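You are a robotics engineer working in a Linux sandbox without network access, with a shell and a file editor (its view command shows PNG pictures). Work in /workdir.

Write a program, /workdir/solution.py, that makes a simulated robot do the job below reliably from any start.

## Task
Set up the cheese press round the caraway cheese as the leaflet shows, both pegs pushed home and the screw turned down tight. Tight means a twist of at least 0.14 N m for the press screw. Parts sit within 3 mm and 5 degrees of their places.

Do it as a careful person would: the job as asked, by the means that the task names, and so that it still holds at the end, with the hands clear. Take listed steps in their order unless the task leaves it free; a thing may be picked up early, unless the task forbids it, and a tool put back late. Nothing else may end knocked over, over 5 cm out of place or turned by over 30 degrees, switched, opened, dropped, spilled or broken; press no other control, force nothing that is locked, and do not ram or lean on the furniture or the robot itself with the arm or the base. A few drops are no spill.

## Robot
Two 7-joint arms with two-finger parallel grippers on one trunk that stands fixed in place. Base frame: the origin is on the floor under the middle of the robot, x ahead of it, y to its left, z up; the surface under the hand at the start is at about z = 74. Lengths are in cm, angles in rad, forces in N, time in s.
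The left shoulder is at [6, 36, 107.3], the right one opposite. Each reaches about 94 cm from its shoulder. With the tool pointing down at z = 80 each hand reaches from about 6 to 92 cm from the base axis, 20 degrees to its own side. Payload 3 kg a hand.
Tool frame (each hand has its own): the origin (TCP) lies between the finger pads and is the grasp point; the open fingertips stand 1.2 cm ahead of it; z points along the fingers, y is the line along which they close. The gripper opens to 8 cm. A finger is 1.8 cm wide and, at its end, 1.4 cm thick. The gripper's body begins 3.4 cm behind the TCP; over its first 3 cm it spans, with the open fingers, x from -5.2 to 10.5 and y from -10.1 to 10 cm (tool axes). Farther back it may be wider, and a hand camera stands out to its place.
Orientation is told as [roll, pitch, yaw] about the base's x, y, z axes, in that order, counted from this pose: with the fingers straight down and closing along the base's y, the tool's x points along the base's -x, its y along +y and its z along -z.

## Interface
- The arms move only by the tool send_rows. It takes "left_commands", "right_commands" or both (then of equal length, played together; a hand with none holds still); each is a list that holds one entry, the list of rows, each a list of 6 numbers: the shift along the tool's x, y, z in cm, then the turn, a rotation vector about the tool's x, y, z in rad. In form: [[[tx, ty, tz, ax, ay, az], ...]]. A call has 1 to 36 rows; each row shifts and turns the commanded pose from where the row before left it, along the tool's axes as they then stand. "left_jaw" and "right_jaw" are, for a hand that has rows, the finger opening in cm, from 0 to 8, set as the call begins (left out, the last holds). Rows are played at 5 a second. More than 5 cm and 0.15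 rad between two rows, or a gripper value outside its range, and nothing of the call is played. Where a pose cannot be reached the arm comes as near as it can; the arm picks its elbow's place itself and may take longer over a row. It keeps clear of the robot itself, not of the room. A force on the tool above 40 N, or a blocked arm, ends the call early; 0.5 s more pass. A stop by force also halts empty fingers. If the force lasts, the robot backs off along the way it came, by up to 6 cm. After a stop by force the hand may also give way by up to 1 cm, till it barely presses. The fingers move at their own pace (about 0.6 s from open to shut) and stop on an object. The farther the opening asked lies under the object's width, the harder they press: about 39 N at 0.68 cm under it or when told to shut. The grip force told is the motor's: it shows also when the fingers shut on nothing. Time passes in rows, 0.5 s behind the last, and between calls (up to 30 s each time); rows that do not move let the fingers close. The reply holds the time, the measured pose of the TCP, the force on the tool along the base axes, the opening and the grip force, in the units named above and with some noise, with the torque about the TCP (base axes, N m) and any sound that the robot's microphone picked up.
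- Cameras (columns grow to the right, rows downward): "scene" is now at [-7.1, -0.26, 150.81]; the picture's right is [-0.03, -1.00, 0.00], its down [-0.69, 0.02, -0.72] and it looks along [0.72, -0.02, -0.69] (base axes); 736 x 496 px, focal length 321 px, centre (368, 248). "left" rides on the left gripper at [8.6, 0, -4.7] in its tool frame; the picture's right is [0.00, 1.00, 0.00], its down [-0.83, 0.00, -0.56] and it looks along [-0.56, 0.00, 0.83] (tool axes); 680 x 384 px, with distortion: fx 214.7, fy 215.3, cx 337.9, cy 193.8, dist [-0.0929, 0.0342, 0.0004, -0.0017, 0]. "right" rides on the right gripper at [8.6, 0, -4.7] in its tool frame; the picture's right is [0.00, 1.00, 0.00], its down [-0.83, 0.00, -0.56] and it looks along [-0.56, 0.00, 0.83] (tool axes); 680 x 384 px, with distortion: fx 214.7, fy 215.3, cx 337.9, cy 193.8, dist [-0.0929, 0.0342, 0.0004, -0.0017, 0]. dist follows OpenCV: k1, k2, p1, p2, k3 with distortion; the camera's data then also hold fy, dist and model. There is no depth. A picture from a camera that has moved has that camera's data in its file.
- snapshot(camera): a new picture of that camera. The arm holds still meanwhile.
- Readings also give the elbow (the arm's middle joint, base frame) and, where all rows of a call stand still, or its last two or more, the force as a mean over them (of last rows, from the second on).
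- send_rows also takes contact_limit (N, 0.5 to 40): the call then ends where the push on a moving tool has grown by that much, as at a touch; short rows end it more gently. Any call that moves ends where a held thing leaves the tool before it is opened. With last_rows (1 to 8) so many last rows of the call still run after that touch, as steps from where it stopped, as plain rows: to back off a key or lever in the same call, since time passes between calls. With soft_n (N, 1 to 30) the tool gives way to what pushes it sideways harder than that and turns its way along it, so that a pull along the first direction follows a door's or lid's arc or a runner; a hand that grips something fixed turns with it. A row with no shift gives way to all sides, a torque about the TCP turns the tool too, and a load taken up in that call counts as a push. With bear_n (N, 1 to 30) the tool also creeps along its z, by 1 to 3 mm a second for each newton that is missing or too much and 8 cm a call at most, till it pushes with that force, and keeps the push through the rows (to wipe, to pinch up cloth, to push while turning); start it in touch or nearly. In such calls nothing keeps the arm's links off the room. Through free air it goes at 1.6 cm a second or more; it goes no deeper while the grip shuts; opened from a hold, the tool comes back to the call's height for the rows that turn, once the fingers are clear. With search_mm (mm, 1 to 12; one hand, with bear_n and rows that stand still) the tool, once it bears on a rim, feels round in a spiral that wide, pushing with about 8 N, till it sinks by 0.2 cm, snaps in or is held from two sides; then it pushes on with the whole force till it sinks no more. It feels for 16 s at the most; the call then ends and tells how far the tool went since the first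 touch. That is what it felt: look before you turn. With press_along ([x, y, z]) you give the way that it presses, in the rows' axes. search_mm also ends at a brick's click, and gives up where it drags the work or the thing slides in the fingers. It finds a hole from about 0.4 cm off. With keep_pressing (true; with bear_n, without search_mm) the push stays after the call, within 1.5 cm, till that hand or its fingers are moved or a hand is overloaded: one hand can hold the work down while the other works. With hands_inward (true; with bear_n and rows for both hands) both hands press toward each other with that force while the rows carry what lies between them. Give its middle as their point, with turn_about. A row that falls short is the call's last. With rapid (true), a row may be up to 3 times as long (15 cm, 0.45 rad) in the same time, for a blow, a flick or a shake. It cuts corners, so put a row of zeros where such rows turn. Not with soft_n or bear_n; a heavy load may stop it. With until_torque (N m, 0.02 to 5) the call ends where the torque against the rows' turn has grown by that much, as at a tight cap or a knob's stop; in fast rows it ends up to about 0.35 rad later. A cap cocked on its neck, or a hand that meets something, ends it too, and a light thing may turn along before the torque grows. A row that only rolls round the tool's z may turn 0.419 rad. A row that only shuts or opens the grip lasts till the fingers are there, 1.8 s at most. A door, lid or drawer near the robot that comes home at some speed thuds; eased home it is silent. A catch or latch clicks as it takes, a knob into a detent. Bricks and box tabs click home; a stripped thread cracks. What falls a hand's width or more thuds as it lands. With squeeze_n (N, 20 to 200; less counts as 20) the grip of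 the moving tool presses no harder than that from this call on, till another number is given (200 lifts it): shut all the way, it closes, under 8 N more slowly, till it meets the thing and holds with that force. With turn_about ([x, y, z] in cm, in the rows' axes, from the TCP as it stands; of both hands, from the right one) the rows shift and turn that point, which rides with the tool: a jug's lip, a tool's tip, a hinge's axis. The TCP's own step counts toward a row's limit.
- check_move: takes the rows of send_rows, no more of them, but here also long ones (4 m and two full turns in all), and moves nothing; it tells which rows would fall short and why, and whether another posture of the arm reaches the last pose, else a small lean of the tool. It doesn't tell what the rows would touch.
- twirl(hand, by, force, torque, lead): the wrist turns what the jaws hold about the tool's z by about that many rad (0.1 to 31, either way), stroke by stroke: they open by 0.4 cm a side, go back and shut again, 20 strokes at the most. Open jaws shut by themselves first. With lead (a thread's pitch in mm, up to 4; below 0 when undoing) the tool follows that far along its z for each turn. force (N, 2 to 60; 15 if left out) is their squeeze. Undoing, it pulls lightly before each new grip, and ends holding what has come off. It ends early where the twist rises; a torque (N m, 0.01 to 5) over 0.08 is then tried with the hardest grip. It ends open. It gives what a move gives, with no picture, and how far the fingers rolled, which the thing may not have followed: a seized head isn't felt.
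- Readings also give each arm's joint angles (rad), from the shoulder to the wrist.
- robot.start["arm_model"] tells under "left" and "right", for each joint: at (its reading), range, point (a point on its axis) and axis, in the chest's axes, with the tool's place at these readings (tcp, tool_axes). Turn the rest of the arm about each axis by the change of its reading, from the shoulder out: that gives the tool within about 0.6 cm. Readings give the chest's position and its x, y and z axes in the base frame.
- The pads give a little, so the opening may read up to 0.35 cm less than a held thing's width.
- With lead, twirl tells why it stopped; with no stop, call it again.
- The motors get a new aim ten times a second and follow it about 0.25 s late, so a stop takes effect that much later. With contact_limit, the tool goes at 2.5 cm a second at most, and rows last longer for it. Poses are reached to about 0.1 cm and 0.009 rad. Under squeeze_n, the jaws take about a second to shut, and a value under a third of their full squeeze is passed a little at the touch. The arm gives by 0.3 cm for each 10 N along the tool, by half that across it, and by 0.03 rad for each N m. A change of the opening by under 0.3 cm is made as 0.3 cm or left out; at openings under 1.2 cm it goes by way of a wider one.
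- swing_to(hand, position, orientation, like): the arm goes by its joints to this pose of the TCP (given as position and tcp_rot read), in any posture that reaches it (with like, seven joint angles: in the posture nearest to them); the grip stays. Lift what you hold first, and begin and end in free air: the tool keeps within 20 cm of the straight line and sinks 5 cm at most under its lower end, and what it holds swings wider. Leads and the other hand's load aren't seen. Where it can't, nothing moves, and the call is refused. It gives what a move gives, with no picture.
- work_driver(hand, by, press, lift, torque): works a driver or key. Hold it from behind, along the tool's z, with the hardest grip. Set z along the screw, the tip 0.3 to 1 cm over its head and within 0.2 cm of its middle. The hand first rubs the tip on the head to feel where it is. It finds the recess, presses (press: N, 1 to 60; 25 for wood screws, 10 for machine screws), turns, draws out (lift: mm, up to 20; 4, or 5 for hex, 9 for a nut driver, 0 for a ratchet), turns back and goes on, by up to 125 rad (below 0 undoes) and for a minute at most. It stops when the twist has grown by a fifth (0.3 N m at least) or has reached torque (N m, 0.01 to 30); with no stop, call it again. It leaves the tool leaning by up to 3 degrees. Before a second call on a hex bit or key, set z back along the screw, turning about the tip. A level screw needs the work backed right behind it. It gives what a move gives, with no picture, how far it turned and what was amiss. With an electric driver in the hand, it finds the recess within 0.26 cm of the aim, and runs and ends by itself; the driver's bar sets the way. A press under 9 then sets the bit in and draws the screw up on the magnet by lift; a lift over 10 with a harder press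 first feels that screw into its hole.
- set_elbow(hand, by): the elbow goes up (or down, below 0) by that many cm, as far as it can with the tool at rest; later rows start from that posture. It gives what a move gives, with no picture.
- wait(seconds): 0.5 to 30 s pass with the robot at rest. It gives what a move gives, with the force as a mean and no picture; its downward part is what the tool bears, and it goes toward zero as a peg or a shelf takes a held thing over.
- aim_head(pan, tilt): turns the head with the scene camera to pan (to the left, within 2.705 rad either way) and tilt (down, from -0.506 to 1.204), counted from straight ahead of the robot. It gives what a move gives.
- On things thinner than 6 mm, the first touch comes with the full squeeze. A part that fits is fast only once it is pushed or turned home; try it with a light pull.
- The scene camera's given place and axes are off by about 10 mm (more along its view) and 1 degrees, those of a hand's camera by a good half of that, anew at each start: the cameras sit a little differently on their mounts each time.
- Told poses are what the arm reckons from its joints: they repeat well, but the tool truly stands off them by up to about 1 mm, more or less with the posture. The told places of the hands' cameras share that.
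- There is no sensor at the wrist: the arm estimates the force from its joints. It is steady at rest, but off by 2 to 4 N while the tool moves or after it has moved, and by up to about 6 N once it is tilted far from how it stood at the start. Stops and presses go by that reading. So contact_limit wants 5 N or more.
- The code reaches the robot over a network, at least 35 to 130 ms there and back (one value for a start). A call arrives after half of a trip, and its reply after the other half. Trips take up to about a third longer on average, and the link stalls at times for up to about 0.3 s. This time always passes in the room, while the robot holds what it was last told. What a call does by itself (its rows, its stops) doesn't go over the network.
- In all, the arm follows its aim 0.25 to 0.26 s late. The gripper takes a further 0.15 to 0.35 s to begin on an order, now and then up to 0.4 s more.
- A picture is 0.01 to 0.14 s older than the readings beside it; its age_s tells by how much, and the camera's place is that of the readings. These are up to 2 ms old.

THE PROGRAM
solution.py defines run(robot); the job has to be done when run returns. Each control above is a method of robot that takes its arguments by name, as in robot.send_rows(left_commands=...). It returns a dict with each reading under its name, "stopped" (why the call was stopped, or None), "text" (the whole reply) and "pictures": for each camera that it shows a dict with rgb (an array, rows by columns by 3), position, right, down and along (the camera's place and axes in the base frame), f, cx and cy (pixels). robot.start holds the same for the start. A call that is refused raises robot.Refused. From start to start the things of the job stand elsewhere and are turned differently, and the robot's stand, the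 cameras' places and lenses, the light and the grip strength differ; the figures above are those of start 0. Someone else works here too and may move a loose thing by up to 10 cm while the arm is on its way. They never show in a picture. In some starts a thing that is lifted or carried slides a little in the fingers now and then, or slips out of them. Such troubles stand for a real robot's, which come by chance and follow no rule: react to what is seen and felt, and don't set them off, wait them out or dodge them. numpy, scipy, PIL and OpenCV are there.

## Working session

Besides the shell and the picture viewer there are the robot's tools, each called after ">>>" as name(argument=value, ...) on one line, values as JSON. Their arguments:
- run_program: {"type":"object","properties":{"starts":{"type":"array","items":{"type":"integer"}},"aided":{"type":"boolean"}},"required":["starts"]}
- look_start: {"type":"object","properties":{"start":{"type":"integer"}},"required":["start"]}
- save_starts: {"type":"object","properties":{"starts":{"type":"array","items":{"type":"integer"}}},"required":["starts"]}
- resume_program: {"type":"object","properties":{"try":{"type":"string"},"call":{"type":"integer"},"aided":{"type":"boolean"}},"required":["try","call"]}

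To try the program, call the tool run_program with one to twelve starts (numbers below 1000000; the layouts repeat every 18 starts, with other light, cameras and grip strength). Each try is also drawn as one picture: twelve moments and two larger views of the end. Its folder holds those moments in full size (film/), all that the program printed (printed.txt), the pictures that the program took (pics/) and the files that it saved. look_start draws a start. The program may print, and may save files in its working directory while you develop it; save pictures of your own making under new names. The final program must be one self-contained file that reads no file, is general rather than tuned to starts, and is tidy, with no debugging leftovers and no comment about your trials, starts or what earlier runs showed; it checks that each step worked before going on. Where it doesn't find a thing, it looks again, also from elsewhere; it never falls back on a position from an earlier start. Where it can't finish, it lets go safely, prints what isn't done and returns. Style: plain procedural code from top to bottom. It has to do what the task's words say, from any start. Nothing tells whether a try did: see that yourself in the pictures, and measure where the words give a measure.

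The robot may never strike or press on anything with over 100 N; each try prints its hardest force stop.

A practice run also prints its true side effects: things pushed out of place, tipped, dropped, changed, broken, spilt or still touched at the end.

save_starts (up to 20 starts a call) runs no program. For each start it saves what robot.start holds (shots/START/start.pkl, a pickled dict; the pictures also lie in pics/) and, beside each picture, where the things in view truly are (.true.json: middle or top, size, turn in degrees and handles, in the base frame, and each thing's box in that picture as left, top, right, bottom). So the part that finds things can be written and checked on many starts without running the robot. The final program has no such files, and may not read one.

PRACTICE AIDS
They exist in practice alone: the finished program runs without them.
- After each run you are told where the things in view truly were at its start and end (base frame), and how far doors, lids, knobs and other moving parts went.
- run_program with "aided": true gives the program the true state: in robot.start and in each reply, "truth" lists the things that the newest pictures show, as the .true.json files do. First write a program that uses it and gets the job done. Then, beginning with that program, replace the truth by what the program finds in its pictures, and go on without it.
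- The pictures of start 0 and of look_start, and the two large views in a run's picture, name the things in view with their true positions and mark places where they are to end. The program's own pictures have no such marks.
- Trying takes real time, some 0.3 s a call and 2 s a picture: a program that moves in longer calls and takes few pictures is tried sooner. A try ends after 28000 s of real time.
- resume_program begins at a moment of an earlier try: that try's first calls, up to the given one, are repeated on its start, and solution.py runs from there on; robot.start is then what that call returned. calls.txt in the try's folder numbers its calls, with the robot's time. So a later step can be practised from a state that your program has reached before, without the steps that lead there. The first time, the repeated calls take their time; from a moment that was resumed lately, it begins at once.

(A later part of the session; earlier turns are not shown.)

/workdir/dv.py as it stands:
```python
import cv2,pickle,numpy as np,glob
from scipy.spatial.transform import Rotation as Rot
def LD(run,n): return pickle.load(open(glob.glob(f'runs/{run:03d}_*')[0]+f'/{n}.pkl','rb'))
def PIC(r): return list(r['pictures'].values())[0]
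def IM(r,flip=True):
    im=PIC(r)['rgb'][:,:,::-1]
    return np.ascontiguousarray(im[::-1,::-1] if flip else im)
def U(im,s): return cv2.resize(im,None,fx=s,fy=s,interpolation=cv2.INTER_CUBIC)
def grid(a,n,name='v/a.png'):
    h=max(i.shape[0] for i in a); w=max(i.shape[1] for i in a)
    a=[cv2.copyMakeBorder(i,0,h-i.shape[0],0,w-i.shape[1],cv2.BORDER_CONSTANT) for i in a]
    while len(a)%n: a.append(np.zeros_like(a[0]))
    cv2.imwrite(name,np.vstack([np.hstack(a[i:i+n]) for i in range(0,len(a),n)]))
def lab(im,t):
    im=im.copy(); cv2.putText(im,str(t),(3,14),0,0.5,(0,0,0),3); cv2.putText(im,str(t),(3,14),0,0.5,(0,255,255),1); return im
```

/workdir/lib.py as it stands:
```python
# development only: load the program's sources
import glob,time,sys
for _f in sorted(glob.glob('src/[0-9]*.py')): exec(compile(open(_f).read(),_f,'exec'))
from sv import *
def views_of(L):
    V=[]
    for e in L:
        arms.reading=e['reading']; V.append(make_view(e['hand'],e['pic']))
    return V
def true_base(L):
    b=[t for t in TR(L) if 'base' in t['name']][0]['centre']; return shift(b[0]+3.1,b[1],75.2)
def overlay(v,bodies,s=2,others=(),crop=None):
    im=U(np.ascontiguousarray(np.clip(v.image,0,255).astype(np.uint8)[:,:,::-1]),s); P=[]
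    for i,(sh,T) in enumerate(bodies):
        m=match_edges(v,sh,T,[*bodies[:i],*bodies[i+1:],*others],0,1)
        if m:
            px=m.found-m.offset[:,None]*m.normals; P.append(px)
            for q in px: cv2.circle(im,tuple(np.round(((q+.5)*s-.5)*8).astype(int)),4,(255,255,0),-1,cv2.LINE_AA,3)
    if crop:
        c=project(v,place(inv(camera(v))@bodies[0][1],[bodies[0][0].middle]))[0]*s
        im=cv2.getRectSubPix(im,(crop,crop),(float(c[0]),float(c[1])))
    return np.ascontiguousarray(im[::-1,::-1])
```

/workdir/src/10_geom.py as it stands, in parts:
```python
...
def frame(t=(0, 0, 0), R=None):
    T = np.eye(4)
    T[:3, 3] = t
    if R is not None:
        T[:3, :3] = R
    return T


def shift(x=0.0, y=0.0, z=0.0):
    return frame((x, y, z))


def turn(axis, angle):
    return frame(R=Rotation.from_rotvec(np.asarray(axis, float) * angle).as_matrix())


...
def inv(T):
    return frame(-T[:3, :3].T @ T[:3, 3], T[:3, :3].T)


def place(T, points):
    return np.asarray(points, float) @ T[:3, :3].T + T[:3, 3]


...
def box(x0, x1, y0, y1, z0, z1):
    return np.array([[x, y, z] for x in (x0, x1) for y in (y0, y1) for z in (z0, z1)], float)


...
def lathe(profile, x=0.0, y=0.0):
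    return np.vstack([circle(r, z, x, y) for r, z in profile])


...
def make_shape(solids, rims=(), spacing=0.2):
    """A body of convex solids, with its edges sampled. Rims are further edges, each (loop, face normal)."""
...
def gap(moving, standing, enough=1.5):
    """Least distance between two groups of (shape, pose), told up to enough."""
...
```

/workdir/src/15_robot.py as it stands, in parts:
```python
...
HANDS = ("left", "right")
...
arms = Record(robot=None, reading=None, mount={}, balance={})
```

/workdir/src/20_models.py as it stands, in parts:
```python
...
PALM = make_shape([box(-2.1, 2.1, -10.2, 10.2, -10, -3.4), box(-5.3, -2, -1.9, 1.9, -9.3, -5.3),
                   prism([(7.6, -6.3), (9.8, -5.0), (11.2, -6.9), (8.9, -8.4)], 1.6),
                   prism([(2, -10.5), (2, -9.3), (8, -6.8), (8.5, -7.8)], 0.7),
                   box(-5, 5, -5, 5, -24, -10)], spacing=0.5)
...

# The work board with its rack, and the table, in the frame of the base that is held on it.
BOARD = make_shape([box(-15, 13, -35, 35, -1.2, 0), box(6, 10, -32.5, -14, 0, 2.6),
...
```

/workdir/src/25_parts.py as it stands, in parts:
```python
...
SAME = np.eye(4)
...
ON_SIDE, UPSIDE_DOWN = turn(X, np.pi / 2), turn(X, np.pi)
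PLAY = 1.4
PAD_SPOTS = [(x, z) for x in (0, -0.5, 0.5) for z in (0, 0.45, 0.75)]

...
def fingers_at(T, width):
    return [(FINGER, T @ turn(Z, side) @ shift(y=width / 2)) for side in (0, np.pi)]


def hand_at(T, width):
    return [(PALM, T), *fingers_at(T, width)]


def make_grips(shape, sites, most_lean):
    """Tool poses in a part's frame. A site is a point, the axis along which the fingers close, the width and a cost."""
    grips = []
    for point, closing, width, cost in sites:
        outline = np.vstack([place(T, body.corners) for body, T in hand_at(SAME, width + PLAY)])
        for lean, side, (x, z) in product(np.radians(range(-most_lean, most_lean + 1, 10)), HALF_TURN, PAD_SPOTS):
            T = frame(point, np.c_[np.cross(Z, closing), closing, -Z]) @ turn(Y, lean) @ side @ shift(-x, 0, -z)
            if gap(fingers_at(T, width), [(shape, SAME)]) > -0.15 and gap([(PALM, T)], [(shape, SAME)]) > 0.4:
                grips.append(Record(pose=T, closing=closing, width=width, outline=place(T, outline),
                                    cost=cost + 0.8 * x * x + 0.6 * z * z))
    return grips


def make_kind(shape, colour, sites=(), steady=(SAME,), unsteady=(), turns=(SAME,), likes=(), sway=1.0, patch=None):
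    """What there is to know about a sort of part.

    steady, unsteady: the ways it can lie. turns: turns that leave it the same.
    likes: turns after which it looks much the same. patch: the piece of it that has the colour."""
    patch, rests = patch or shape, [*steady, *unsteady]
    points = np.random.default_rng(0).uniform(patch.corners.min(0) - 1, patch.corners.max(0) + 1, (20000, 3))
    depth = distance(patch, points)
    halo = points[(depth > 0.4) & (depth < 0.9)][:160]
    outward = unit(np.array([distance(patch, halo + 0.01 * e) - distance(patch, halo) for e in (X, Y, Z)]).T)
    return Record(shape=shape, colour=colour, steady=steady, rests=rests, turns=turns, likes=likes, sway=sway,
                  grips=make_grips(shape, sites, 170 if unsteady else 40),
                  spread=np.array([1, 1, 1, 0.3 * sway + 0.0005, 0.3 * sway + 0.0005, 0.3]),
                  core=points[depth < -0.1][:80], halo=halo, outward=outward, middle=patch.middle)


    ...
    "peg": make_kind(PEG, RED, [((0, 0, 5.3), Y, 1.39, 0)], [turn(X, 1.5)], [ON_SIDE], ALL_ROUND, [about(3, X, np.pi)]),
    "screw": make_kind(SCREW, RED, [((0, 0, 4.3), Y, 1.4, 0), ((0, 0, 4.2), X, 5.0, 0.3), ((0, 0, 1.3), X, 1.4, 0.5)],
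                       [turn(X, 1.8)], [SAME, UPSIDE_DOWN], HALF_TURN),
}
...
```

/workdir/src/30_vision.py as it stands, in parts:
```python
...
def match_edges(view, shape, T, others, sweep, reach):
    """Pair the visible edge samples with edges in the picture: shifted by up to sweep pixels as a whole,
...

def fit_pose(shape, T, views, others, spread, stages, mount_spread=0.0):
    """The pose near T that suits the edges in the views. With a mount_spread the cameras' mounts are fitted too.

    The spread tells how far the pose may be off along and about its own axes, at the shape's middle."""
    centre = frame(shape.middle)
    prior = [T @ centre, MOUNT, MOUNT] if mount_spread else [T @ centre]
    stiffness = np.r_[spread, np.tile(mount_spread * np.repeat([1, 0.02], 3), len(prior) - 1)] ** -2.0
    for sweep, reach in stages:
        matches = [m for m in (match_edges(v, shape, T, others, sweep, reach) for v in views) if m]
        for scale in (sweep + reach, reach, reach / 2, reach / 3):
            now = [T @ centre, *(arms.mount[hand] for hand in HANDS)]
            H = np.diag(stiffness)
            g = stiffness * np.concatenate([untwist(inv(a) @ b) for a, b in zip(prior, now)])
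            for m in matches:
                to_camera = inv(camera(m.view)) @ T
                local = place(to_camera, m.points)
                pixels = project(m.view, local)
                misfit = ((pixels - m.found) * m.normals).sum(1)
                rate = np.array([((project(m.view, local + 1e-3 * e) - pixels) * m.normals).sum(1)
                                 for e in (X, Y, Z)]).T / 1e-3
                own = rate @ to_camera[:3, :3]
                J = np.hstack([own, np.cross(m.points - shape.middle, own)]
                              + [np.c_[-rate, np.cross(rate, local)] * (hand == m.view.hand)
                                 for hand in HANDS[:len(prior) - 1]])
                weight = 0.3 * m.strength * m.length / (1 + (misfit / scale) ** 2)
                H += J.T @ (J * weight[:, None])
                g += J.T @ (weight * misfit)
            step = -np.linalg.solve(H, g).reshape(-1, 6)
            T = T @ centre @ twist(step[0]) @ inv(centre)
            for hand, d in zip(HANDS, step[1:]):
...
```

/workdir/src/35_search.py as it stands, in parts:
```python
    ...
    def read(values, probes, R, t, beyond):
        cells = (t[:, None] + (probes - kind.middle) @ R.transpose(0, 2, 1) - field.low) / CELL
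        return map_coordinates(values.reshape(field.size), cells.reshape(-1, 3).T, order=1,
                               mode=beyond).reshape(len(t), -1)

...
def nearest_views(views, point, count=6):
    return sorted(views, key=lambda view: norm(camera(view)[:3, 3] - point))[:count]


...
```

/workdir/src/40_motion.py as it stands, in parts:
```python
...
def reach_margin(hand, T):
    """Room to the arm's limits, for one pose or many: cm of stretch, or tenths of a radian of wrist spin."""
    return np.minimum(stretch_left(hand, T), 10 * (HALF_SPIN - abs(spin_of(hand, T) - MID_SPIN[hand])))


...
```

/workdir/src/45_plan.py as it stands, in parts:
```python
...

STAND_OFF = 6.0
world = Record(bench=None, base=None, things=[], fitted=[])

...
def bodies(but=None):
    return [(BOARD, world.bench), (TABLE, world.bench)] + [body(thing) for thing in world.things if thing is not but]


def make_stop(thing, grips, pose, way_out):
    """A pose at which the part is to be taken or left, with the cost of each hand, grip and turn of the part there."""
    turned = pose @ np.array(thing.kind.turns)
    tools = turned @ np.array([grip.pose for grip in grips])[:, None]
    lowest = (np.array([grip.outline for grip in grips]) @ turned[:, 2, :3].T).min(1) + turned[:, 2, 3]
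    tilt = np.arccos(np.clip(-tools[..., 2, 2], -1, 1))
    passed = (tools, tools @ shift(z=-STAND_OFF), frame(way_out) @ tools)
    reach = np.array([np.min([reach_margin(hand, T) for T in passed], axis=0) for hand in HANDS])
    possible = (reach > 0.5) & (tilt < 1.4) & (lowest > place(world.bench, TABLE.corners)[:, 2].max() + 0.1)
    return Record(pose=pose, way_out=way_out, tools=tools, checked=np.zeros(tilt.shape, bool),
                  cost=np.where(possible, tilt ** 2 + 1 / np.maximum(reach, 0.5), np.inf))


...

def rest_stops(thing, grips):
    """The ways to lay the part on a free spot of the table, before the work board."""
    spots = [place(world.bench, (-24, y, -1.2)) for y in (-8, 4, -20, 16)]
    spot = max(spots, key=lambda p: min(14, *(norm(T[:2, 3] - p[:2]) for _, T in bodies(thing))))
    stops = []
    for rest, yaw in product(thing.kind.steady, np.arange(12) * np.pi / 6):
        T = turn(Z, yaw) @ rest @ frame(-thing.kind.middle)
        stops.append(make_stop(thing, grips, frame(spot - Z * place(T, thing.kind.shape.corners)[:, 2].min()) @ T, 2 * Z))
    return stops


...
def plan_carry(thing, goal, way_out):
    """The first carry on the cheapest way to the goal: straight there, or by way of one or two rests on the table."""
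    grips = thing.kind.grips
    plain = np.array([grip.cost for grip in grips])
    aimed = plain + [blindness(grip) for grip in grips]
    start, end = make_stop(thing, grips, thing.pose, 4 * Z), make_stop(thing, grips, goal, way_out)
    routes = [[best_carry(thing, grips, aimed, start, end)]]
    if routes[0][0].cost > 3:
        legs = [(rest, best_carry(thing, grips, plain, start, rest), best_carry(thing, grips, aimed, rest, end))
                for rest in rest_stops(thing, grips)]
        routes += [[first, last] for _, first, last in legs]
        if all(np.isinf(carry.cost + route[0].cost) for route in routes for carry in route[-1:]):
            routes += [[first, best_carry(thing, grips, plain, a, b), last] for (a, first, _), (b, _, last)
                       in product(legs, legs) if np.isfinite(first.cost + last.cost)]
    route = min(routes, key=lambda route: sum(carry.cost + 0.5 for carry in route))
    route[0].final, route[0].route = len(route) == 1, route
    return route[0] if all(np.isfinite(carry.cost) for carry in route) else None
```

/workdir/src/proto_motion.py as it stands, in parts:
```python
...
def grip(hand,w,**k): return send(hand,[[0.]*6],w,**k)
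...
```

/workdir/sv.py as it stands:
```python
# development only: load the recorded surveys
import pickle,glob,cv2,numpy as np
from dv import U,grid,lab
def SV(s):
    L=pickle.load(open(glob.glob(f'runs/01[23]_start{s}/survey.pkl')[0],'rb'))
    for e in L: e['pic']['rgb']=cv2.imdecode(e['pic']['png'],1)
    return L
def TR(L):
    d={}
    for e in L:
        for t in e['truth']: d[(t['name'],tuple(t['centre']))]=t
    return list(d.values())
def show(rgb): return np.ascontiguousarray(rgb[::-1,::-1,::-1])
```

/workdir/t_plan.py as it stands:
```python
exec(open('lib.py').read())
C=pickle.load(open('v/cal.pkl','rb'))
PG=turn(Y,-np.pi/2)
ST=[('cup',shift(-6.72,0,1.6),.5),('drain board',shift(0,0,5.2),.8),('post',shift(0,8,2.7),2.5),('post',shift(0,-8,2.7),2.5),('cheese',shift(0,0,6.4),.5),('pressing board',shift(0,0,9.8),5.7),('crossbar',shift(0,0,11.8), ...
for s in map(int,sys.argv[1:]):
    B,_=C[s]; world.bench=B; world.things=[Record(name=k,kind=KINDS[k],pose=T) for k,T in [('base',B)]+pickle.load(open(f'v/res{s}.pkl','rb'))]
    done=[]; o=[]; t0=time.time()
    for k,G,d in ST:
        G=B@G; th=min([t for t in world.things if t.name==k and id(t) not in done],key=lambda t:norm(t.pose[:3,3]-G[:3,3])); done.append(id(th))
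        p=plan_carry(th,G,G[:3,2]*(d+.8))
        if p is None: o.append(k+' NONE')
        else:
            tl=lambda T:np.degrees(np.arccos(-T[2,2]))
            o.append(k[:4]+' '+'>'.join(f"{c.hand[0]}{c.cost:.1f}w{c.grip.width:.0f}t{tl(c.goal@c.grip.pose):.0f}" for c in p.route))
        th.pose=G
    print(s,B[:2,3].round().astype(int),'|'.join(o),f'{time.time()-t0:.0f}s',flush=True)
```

View /workdir/v/a.png

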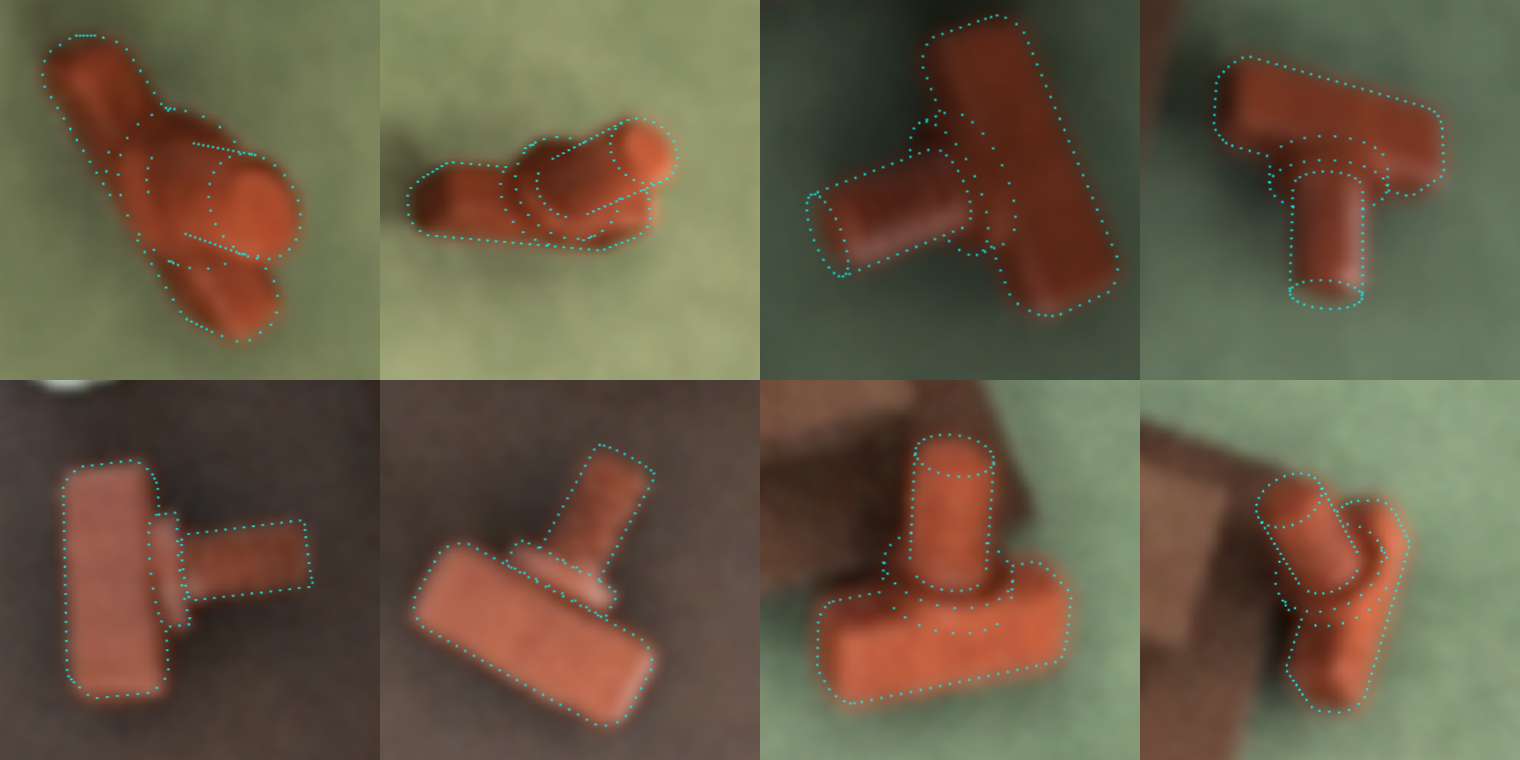

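```bash
cd /workdir && cat > /tmp/d.py <<'EOF'
from dv import *
ims=[]
for r,n in ((8,'sc1'),(8,'sc2'),(8,'sc2l'),(8,'sc3'),(9,'sc0'),(10,'sc0')):
    x=LD(r,n); im=IM(x); hsv=im.astype(int); m=((hsv[...,2]>1.55*hsv[...,1])&(hsv[...,1]<1.45*hsv[...,0]+10)&(hsv[...,2]>90)).astype(np.uint8)
    k,l,st,c=cv2.connectedComponentsWithStats(cv2.morphologyEx(m,cv2.MORPH_OPEN,np.ones((5,5))))
    i=1+st[1:,4].argmax(); ims.append(lab(U(cv2.getRectSubPix(im,(170,150),tuple(map(float,c[i]))),3),n))
grid(ims,3)
EOF
python /tmp/d.py
```

```text
(no output)
```

View /workdir/v/a.png

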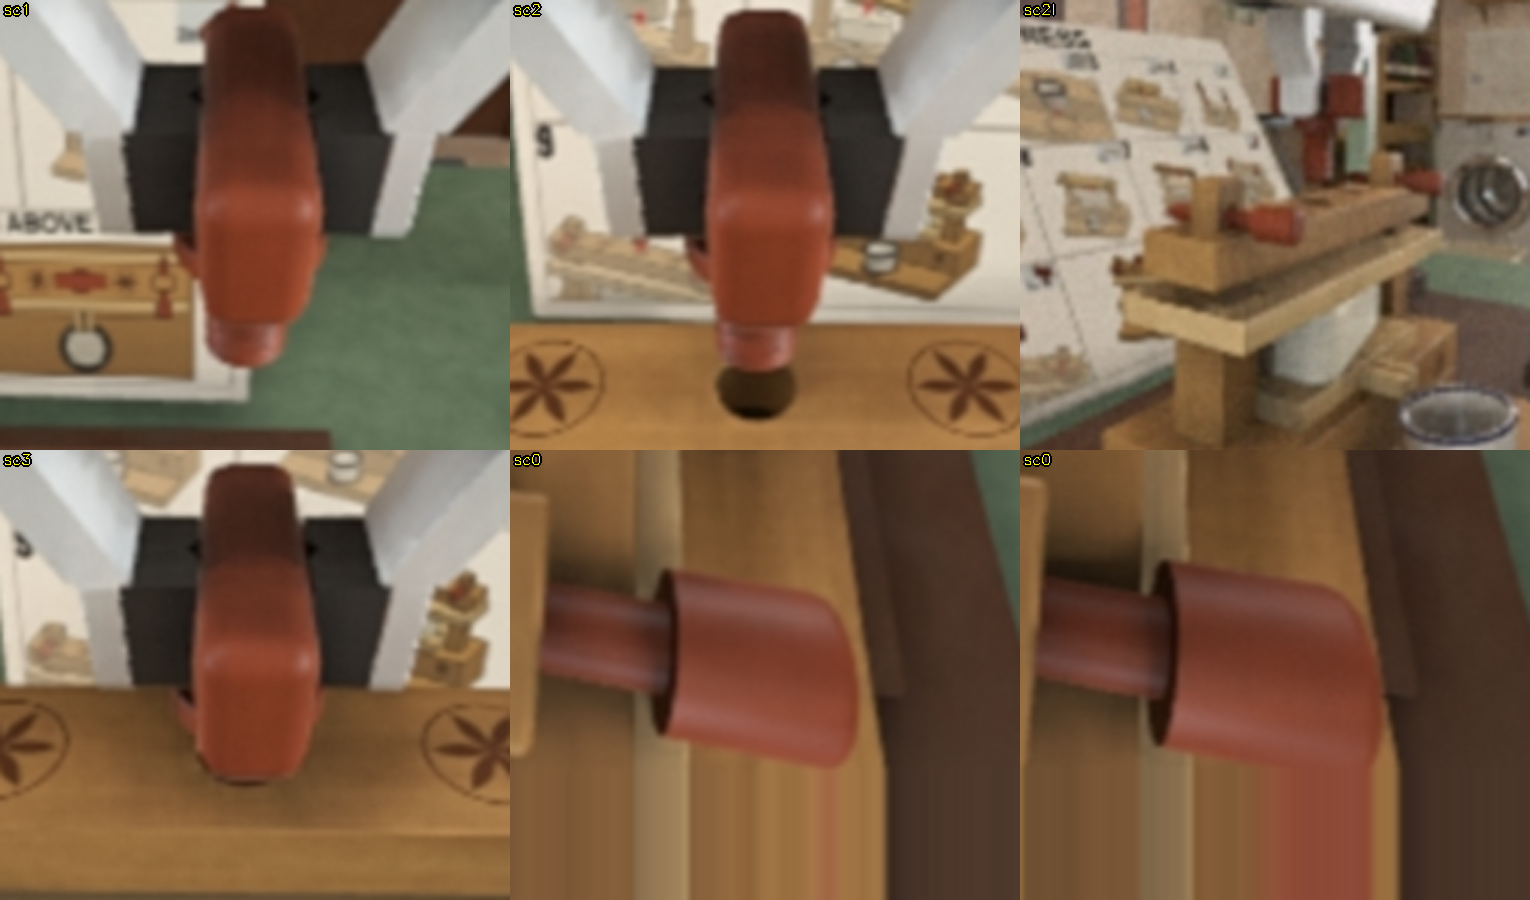

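```bash
cd /workdir && python - <<'EOF'
def sub(f,a,b):
    s=open(f).read(); assert a in s,(f,a); open(f,'w').write(s.replace(a,b,1))
sub('src/30_vision.py','''def fit_pose(shape, T, views, others, spread, stages, mount_spread=0.0):
    """The pose near T that suits the edges in the views. With a mount_spread the cameras' mounts are fitted too.

    The spread tells how far the pose may be off along and about its own axes, at the shape's middle."""
    centre = frame(shape.middle)
''','''def fit_pose(shape, T, views, others, spread, stages, mount_spread=0.0, centre=None):
    """The pose near T that suits the edges in the views. With a mount_spread the cameras' mounts are fitted too.

    The spread tells how far the pose may be off along and about the axes of centre, a frame that rides on the shape."""
    centre = frame(shape.middle) if centre is None else centre
''')
sub('src/30_vision.py','''                own = rate @ to_camera[:3, :3]
                J = np.hstack([own, np.cross(m.points - shape.middle, own)]''','''                own = rate @ (to_camera @ centre)[:3, :3]
                J = np.hstack([own, np.cross(place(inv(centre), m.points), own)]''')
sub('src/30_vision.py',"stiffness = np.r_[spread, np.tile(","stiffness = np.r_[np.asarray(spread, float), np.tile(")
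EOF
cat > /tmp/d.py <<'EOF'
exec(open('lib.py').read())
C=pickle.load(open('v/cal.pkl','rb')); D=[]; name=sys.argv[1]
for s in range(0,18,1 if name=='screw' else 2):
    L=SV(s); V=views_of(L); B,m=C[s]; arms.mount=m; R=pickle.load(open(f'v/res{s}.pkl','rb')); T=dict(R)[name]
    D.append([m,T,nearest_views(V,T[:3,3],4),[(BASE,B),(BOARD,B)]+[(KINDS[k].shape,U) for k,U in R if U is not T]])
def screw(p):
    r,ct,cz,rc,z0,z1,hx,hy,c=p
    return make_shape([lathe([(r-ct,0),(r,cz),(r,z0)]),lathe([(rc,z0),(rc,z1)]),np.vstack([box(-hx,hx,c-hy,hy-c,z1+c,5.2-c),box(c-hx,hx-c,-hy,hy,z1+c,5.2-c),box(c-hx,hx-c,c-hy,hy-c,z1,5.2)])])
def peg(p):
    r0,z0,r,z1,rh,c=p
    return make_shape([lathe([(r0,0),(r,z0),(r,z1)]),lathe([(rh,z1),(rh,6-c),(rh-c,6)])])
mk,p=(screw,np.array([.7,.15,.25,1.19,2.6,3.2,2.5,.7,.17])) if name=='screw' else (peg,np.array([.145,.5,.385,4.41,.695,.15]))
def score(p,keep=False):
    sh=mk(p); tot=[]
    for d in D:
        arms.mount=d[0]; T=fit_pose(sh,d[1],d[2],d[3],[1,1,1,.3,.3,.3],[(0,2)])
        if keep: d[1]=T
        M=[m for m in (match_edges(v,sh,T,d[3],0,2.5) for v in d[2]) if m]
        tot.append(sum(m.length@(m.strength*np.exp(-.5*m.offset**2/.6**2)) for m in M)/sum(m.length.sum() for m in M))
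    return np.mean(tot)
score(p,True); best=score(p,True); print(best)
for st in (.08,.04,.03):
    for i in range(len(p)):
        for sg in (1,-1):
            q=p.copy(); q[i]+=sg*st
            if q.min()<=0.01: continue
            v=score(q)
            if v>best+.0005: p=q; best=score(p,True); break
    print(p.round(3),round(best,3),flush=True)
EOF
export OMP_NUM_THREADS=1 OPENBLAS_NUM_THREADS=1; python /tmp/d.py screw > /tmp/a.txt 2>&1 & python /tmp/d.py peg > /tmp/b.txt 2>&1; wait; cat /tmp/a.txt /tmp/b.txt
```

```text
0.5863258444630689
[0.7  0.23 0.25 1.19 2.6  3.28 2.42 0.7  0.25] 0.654
[0.7  0.27 0.29 1.15 2.6  3.24 2.42 0.7  0.25] 0.664
[0.7  0.27 0.29 1.15 2.57 3.21 2.42 0.7  0.25] 0.667
0.654612643215434
[0.225 0.5   0.385 4.41  0.695 0.15 ] 0.656
[0.225 0.5   0.345 4.45  0.695 0.15 ] 0.662
[0.195 0.5   0.345 4.45  0.695 0.15 ] 0.667
```

```bash
cd /workdir && python - <<'EOF'
def sub(f,a,b):
    s=open(f).read(); assert a in s,(f,a); open(f,'w').write(s.replace(a,b,1))
s=open('src/20_models.py').read()
a=s.index('PEG = '); b=s.index("# The work board")
s=s[:a]+'''PEG = make_shape([lathe([(0.17, 0), (0.37, 0.5), (0.37, 4.42)]), lathe([(0.695, 4.42), (0.695, 5.85), (0.55, 6)])])
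SCREW = make_shape([lathe([(0.45, 0), (0.7, 0.3), (0.7, 2.6)]), lathe([(1.17, 2.6), (1.17, 3.2)]),
                    np.vstack([box(-2.45, 2.45, -0.46, 0.46, 3.44, 4.96), box(-2.21, 2.21, -0.7, 0.7, 3.44, 4.96),
                               box(-2.21, 2.21, -0.46, 0.46, 3.2, 5.2)])])

'''+s[b:]
open('src/20_models.py','w').write(s)
f='src/25_parts.py'
sub(f,'''PLAY = 1.4
PAD_SPOTS = [(x, z) for x in (0, -0.5, 0.5) for z in (0, 0.45, 0.75)]''','''PLAYS = (1.6, 1.1, 0.7)
PAD_SPOTS = [(x, z) for x in (0, -0.5, 0.5) for z in (0, 0.45, 0.75)] + [(0, 0.95)]''')
sub(f,'hand_at(SAME, width + PLAY)','hand_at(SAME, width + PLAYS[-1])')
sub(f,'''Record(pose=T, closing=closing, width=width, outline=place(T, outline),
                                    cost=cost + 0.8 * x * x + 0.6 * z * z))''','''Record(pose=T, width=width, outline=outline, cost=cost + 0.8 * x ** 2 + z ** 3))''')
sub(f,'''[((0, 0, 4.3), Y, 1.4, 0), ((0, 0, 4.2), X, 5.0, 0.3), ((0, 0, 1.3), X, 1.4, 0.5)],''','''[((0, 0, 4.3), Y, 1.4, 0), ((0, 0, 4.2), X, 5.0, 0.3),
                                    ((0, 0, 1.4), X, 1.4, 0.5), ((0, 0, 2.2), X, 2.35, 1.0)],''')
f='src/45_plan.py'
s=open(f).read()
a=s.index('def make_stop'); b=s.index('def rest_stops')
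s=s[:a]+'''def make_stop(thing, grips, pose, way_out, skews=((SAME, 0),)):
    """A pose at which the part is to be taken or left, with the cost of each hand, grip and variant there.

    A variant is a turn that leaves the part the same, with a skew of the hand that the closing fingers put right."""
    variants = list(product(thing.kind.turns, skews))
    held = np.array([grip.pose for grip in grips])[:, None]
    tools = pose @ np.array([S for S, _ in variants]) @ held @ np.array([skew for _, (skew, _) in variants])
    lowest = (tools[..., 2, :3] @ np.array([grip.outline.T for grip in grips])).min(2) + tools[..., 2, 3]
    tilt = np.arccos(np.clip(-tools[..., 2, 2], -1, 1))
    passed = (tools, tools @ shift(z=-STAND_OFF), frame(way_out) @ tools)
    reach = np.array([np.min([reach_margin(hand, T) for T in passed], axis=0) for hand in HANDS])
    possible = (reach > 0.5) & (tilt < 1.4) & (lowest > place(world.bench, -1.1 * Z)[2])
    cost = tilt ** 2 + 1 / np.maximum(reach, 0.5) + [extra for _, (_, extra) in variants]
    return Record(way_out=way_out, tools=tools, checked=np.zeros(tilt.shape, bool), cost=np.where(possible, cost, np.inf))


def room_for(thing, T, width, way_out):
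    """How near the hand comes to other things on its ways to and from T."""
    room, standing = 1.0, bodies(thing)
    for U in [T @ shift(z=-back) for back in (0, 2, 4, STAND_OFF)] + [frame(way_out * k) @ T for k in (0.4, 1)]:
        if room > 0.1:
            room = min(gap(fingers_at(U, width), standing, room), gap([(PALM, U)], standing) - 0.3)
    return room


def best_carry(thing, grips, own_cost, start, end):
    """The cheapest way to take the part at one stop and leave it at another."""
    while True:
        total = own_cost + start.cost.min(2) + end.cost.min(2)
        h, g = np.unravel_index(total.argmin(), total.shape)
        chosen = [(stop, stop.cost[h, g].argmin()) for stop in (start, end)]
        unchecked = [(stop, v) for stop, v in chosen if not stop.checked[g, v]]
        if np.isinf(total[h, g]) or not unchecked:
            take, leave = (stop.tools[g, v] for stop, v in chosen)
            return Record(cost=total[h, g], hand=HANDS[h], grip=grips[g], take=inv(thing.pose) @ take,
                          goal=leave @ inv(grips[g].pose), way_out=end.way_out)
        for stop, v in unchecked:
            room = room_for(thing, stop.tools[g, v], grips[g].width + PLAYS[-1], stop.way_out)
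            stop.cost[:, g, v] += 0.1 / room if room > 0.1 else np.inf
            stop.checked[g, v] = True


'''+s[b:]
s=s.replace("start, end = make_stop(thing, grips, thing.pose, 4 * Z), make_stop(thing, grips, goal, way_out)","start, end = make_stop(thing, grips, thing.pose, LIFT, thing.kind.skews), make_stop(thing, grips, goal, way_out)")
s=s.replace("STAND_OFF = 6.0\n","STAND_OFF, LIFT = 6.0, 4 * Z\n")
open(f,'w').write(s)
f='src/25_parts.py'
sub(f,"likes=likes, sway=sway,\n","likes=likes, sway=sway,\n                  skews=SKEWS if shape.radius < 4.2 else SKEWS[:1],\n")
sub(f,"PLAYS = (","SKEWS = [(SAME, 0)] + [(turn(axis, a), 1.0) for axis in (X, Z) for a in (-0.2, 0.2)]\nPLAYS = (")
sub('t_plan.py',"B,_=C[s]; world.bench=B;","B,_=C[s]; B=frame(B[:3,3]); world.bench=B;")
EOF
export OMP_NUM_THREADS=1 OPENBLAS_NUM_THREADS=1; (timeout 560 python t_plan.py 0 1 2 3 4 5 6 7 8 > /tmp/a.txt 2>&1 &  timeout 560 python t_plan.py 9 10 11 12 13 14 15 16 17 > /tmp/b.txt 2>&1; wait); cat /tmp/a.txt /tmp/b.txt | cut -d'|' -f1,3,5,8- 
```

```text
0 [65  1] cup r0.5w5t0|post r0.7w2t10|chee r1.1w4t10|peg l1.0w1t0|peg r1.0w1t0|scre r3.5w5t60 13s
1 [70  1] cup r0.7w5t10|post r0.8w2t10|chee r1.2w4t10|peg l1.0w1t0|peg r1.0w1t0|scre r0.7w1t10 9s
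2 [70 11] cup r0.7w5t10|post l1.0w2t20|chee r0.3w5t0>l1.0w5t10|peg l1.0w1t0|peg l1.0w1t0|scre r1.1w1t10 12s
3 [65 11] cup r0.5w5t0|post l0.8w2t10|chee r1.4w4t10|peg l0.9w1t0|peg l0.9w1t0|scre r1.2w1t17>l3.2w5t50 13s
4 [75 11] cup r0.8w5t10|post l1.8w2t30|chee r0.4w5t0>l1.1w5t10|peg l1.0w1t0|peg r1.1w1t15|scre r3.3w5t60 14s
5 [75 11] cup r0.7w5t10|post l1.8w2t40|chee r0.4w5t0>l1.1w5t10|peg l1.0w1t0|peg r1.1w1t15|scre r2.1w1t37>r3.3w5t50 13s
6 [75  1] cup r0.6w5t0|post r1.1w2t20|chee r2.6w4t10|peg r1.2w1t15|peg r1.1w1t0|scre r3.3w1t7>l3.2w5t50 16s
7 [65 16] cup r0.6w5t0|post l0.7w2t10|chee r0.3w5t0>l0.9w5t10|peg l1.0w1t0|peg l1.0w1t0|scre r3.2w5t50 19s
8 [70  6] cup r0.5w5t0|post r1.0w2t20|chee r1.6w4t10|peg l1.0w1t0|peg r1.0w1t0|scre r0.8w1t10 10s
9 [70  6] cup r0.6w5t0|post r1.0w2t20|chee r1.6w4t10|peg l1.0w1t0|peg r1.0w1t0|scre r1.0w1t10 10s
10 [75  1] cup r0.8w5t0|post r1.1w2t20|chee r2.8w4t10|peg l1.2w1t0|peg r1.1w1t0|scre r4.4w5t80 14s
11 [65 11] cup r0.5w5t0|post l0.8w2t10|chee r1.4w4t10|peg l0.9w1t0|peg l0.9w1t0|scre r1.0w1t3>r3.2w5t50 14s
12 [65  1] cup r0.5w5t0|post r0.7w2t10|chee r1.1w4t10|peg l1.0w1t0|peg r1.0w1t0|scre r0.7w1t0 10s
13 [70 11] cup r0.6w5t0|post l1.0w2t20|chee r0.3w5t0>l1.0w5t10|peg l1.0w1t0|peg l1.0w1t0|scre r3.1w2t23>l3.2w5t50 16s
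14 [65  1] cup r0.5w5t0|post r0.7w2t10|chee r1.1w4t10|peg l1.0w1t0|peg r1.1w1t0|scre r3.5w5t50 14s
15 [75  6] cup r0.6w5t10|post r1.4w2t30|chee r0.4w5t0>l1.2w5t10|peg l1.0w1t0|peg r1.1w1t0|scre r1.7w1t13>l3.2w5t50 15s
16 [70  6] cup r0.5w5t0|post r1.0w2t20|chee r1.6w4t10|peg l1.0w1t0|peg r1.0w1t0|scre r1.5w1t17>l3.2w5t50 14s
17 [65 11] cup r0.5w5t0|post l0.8w2t10|chee r1.4w4t10|peg l1.0w1t0|peg l1.0w1t0|scre r0.8w1t10 10s
```

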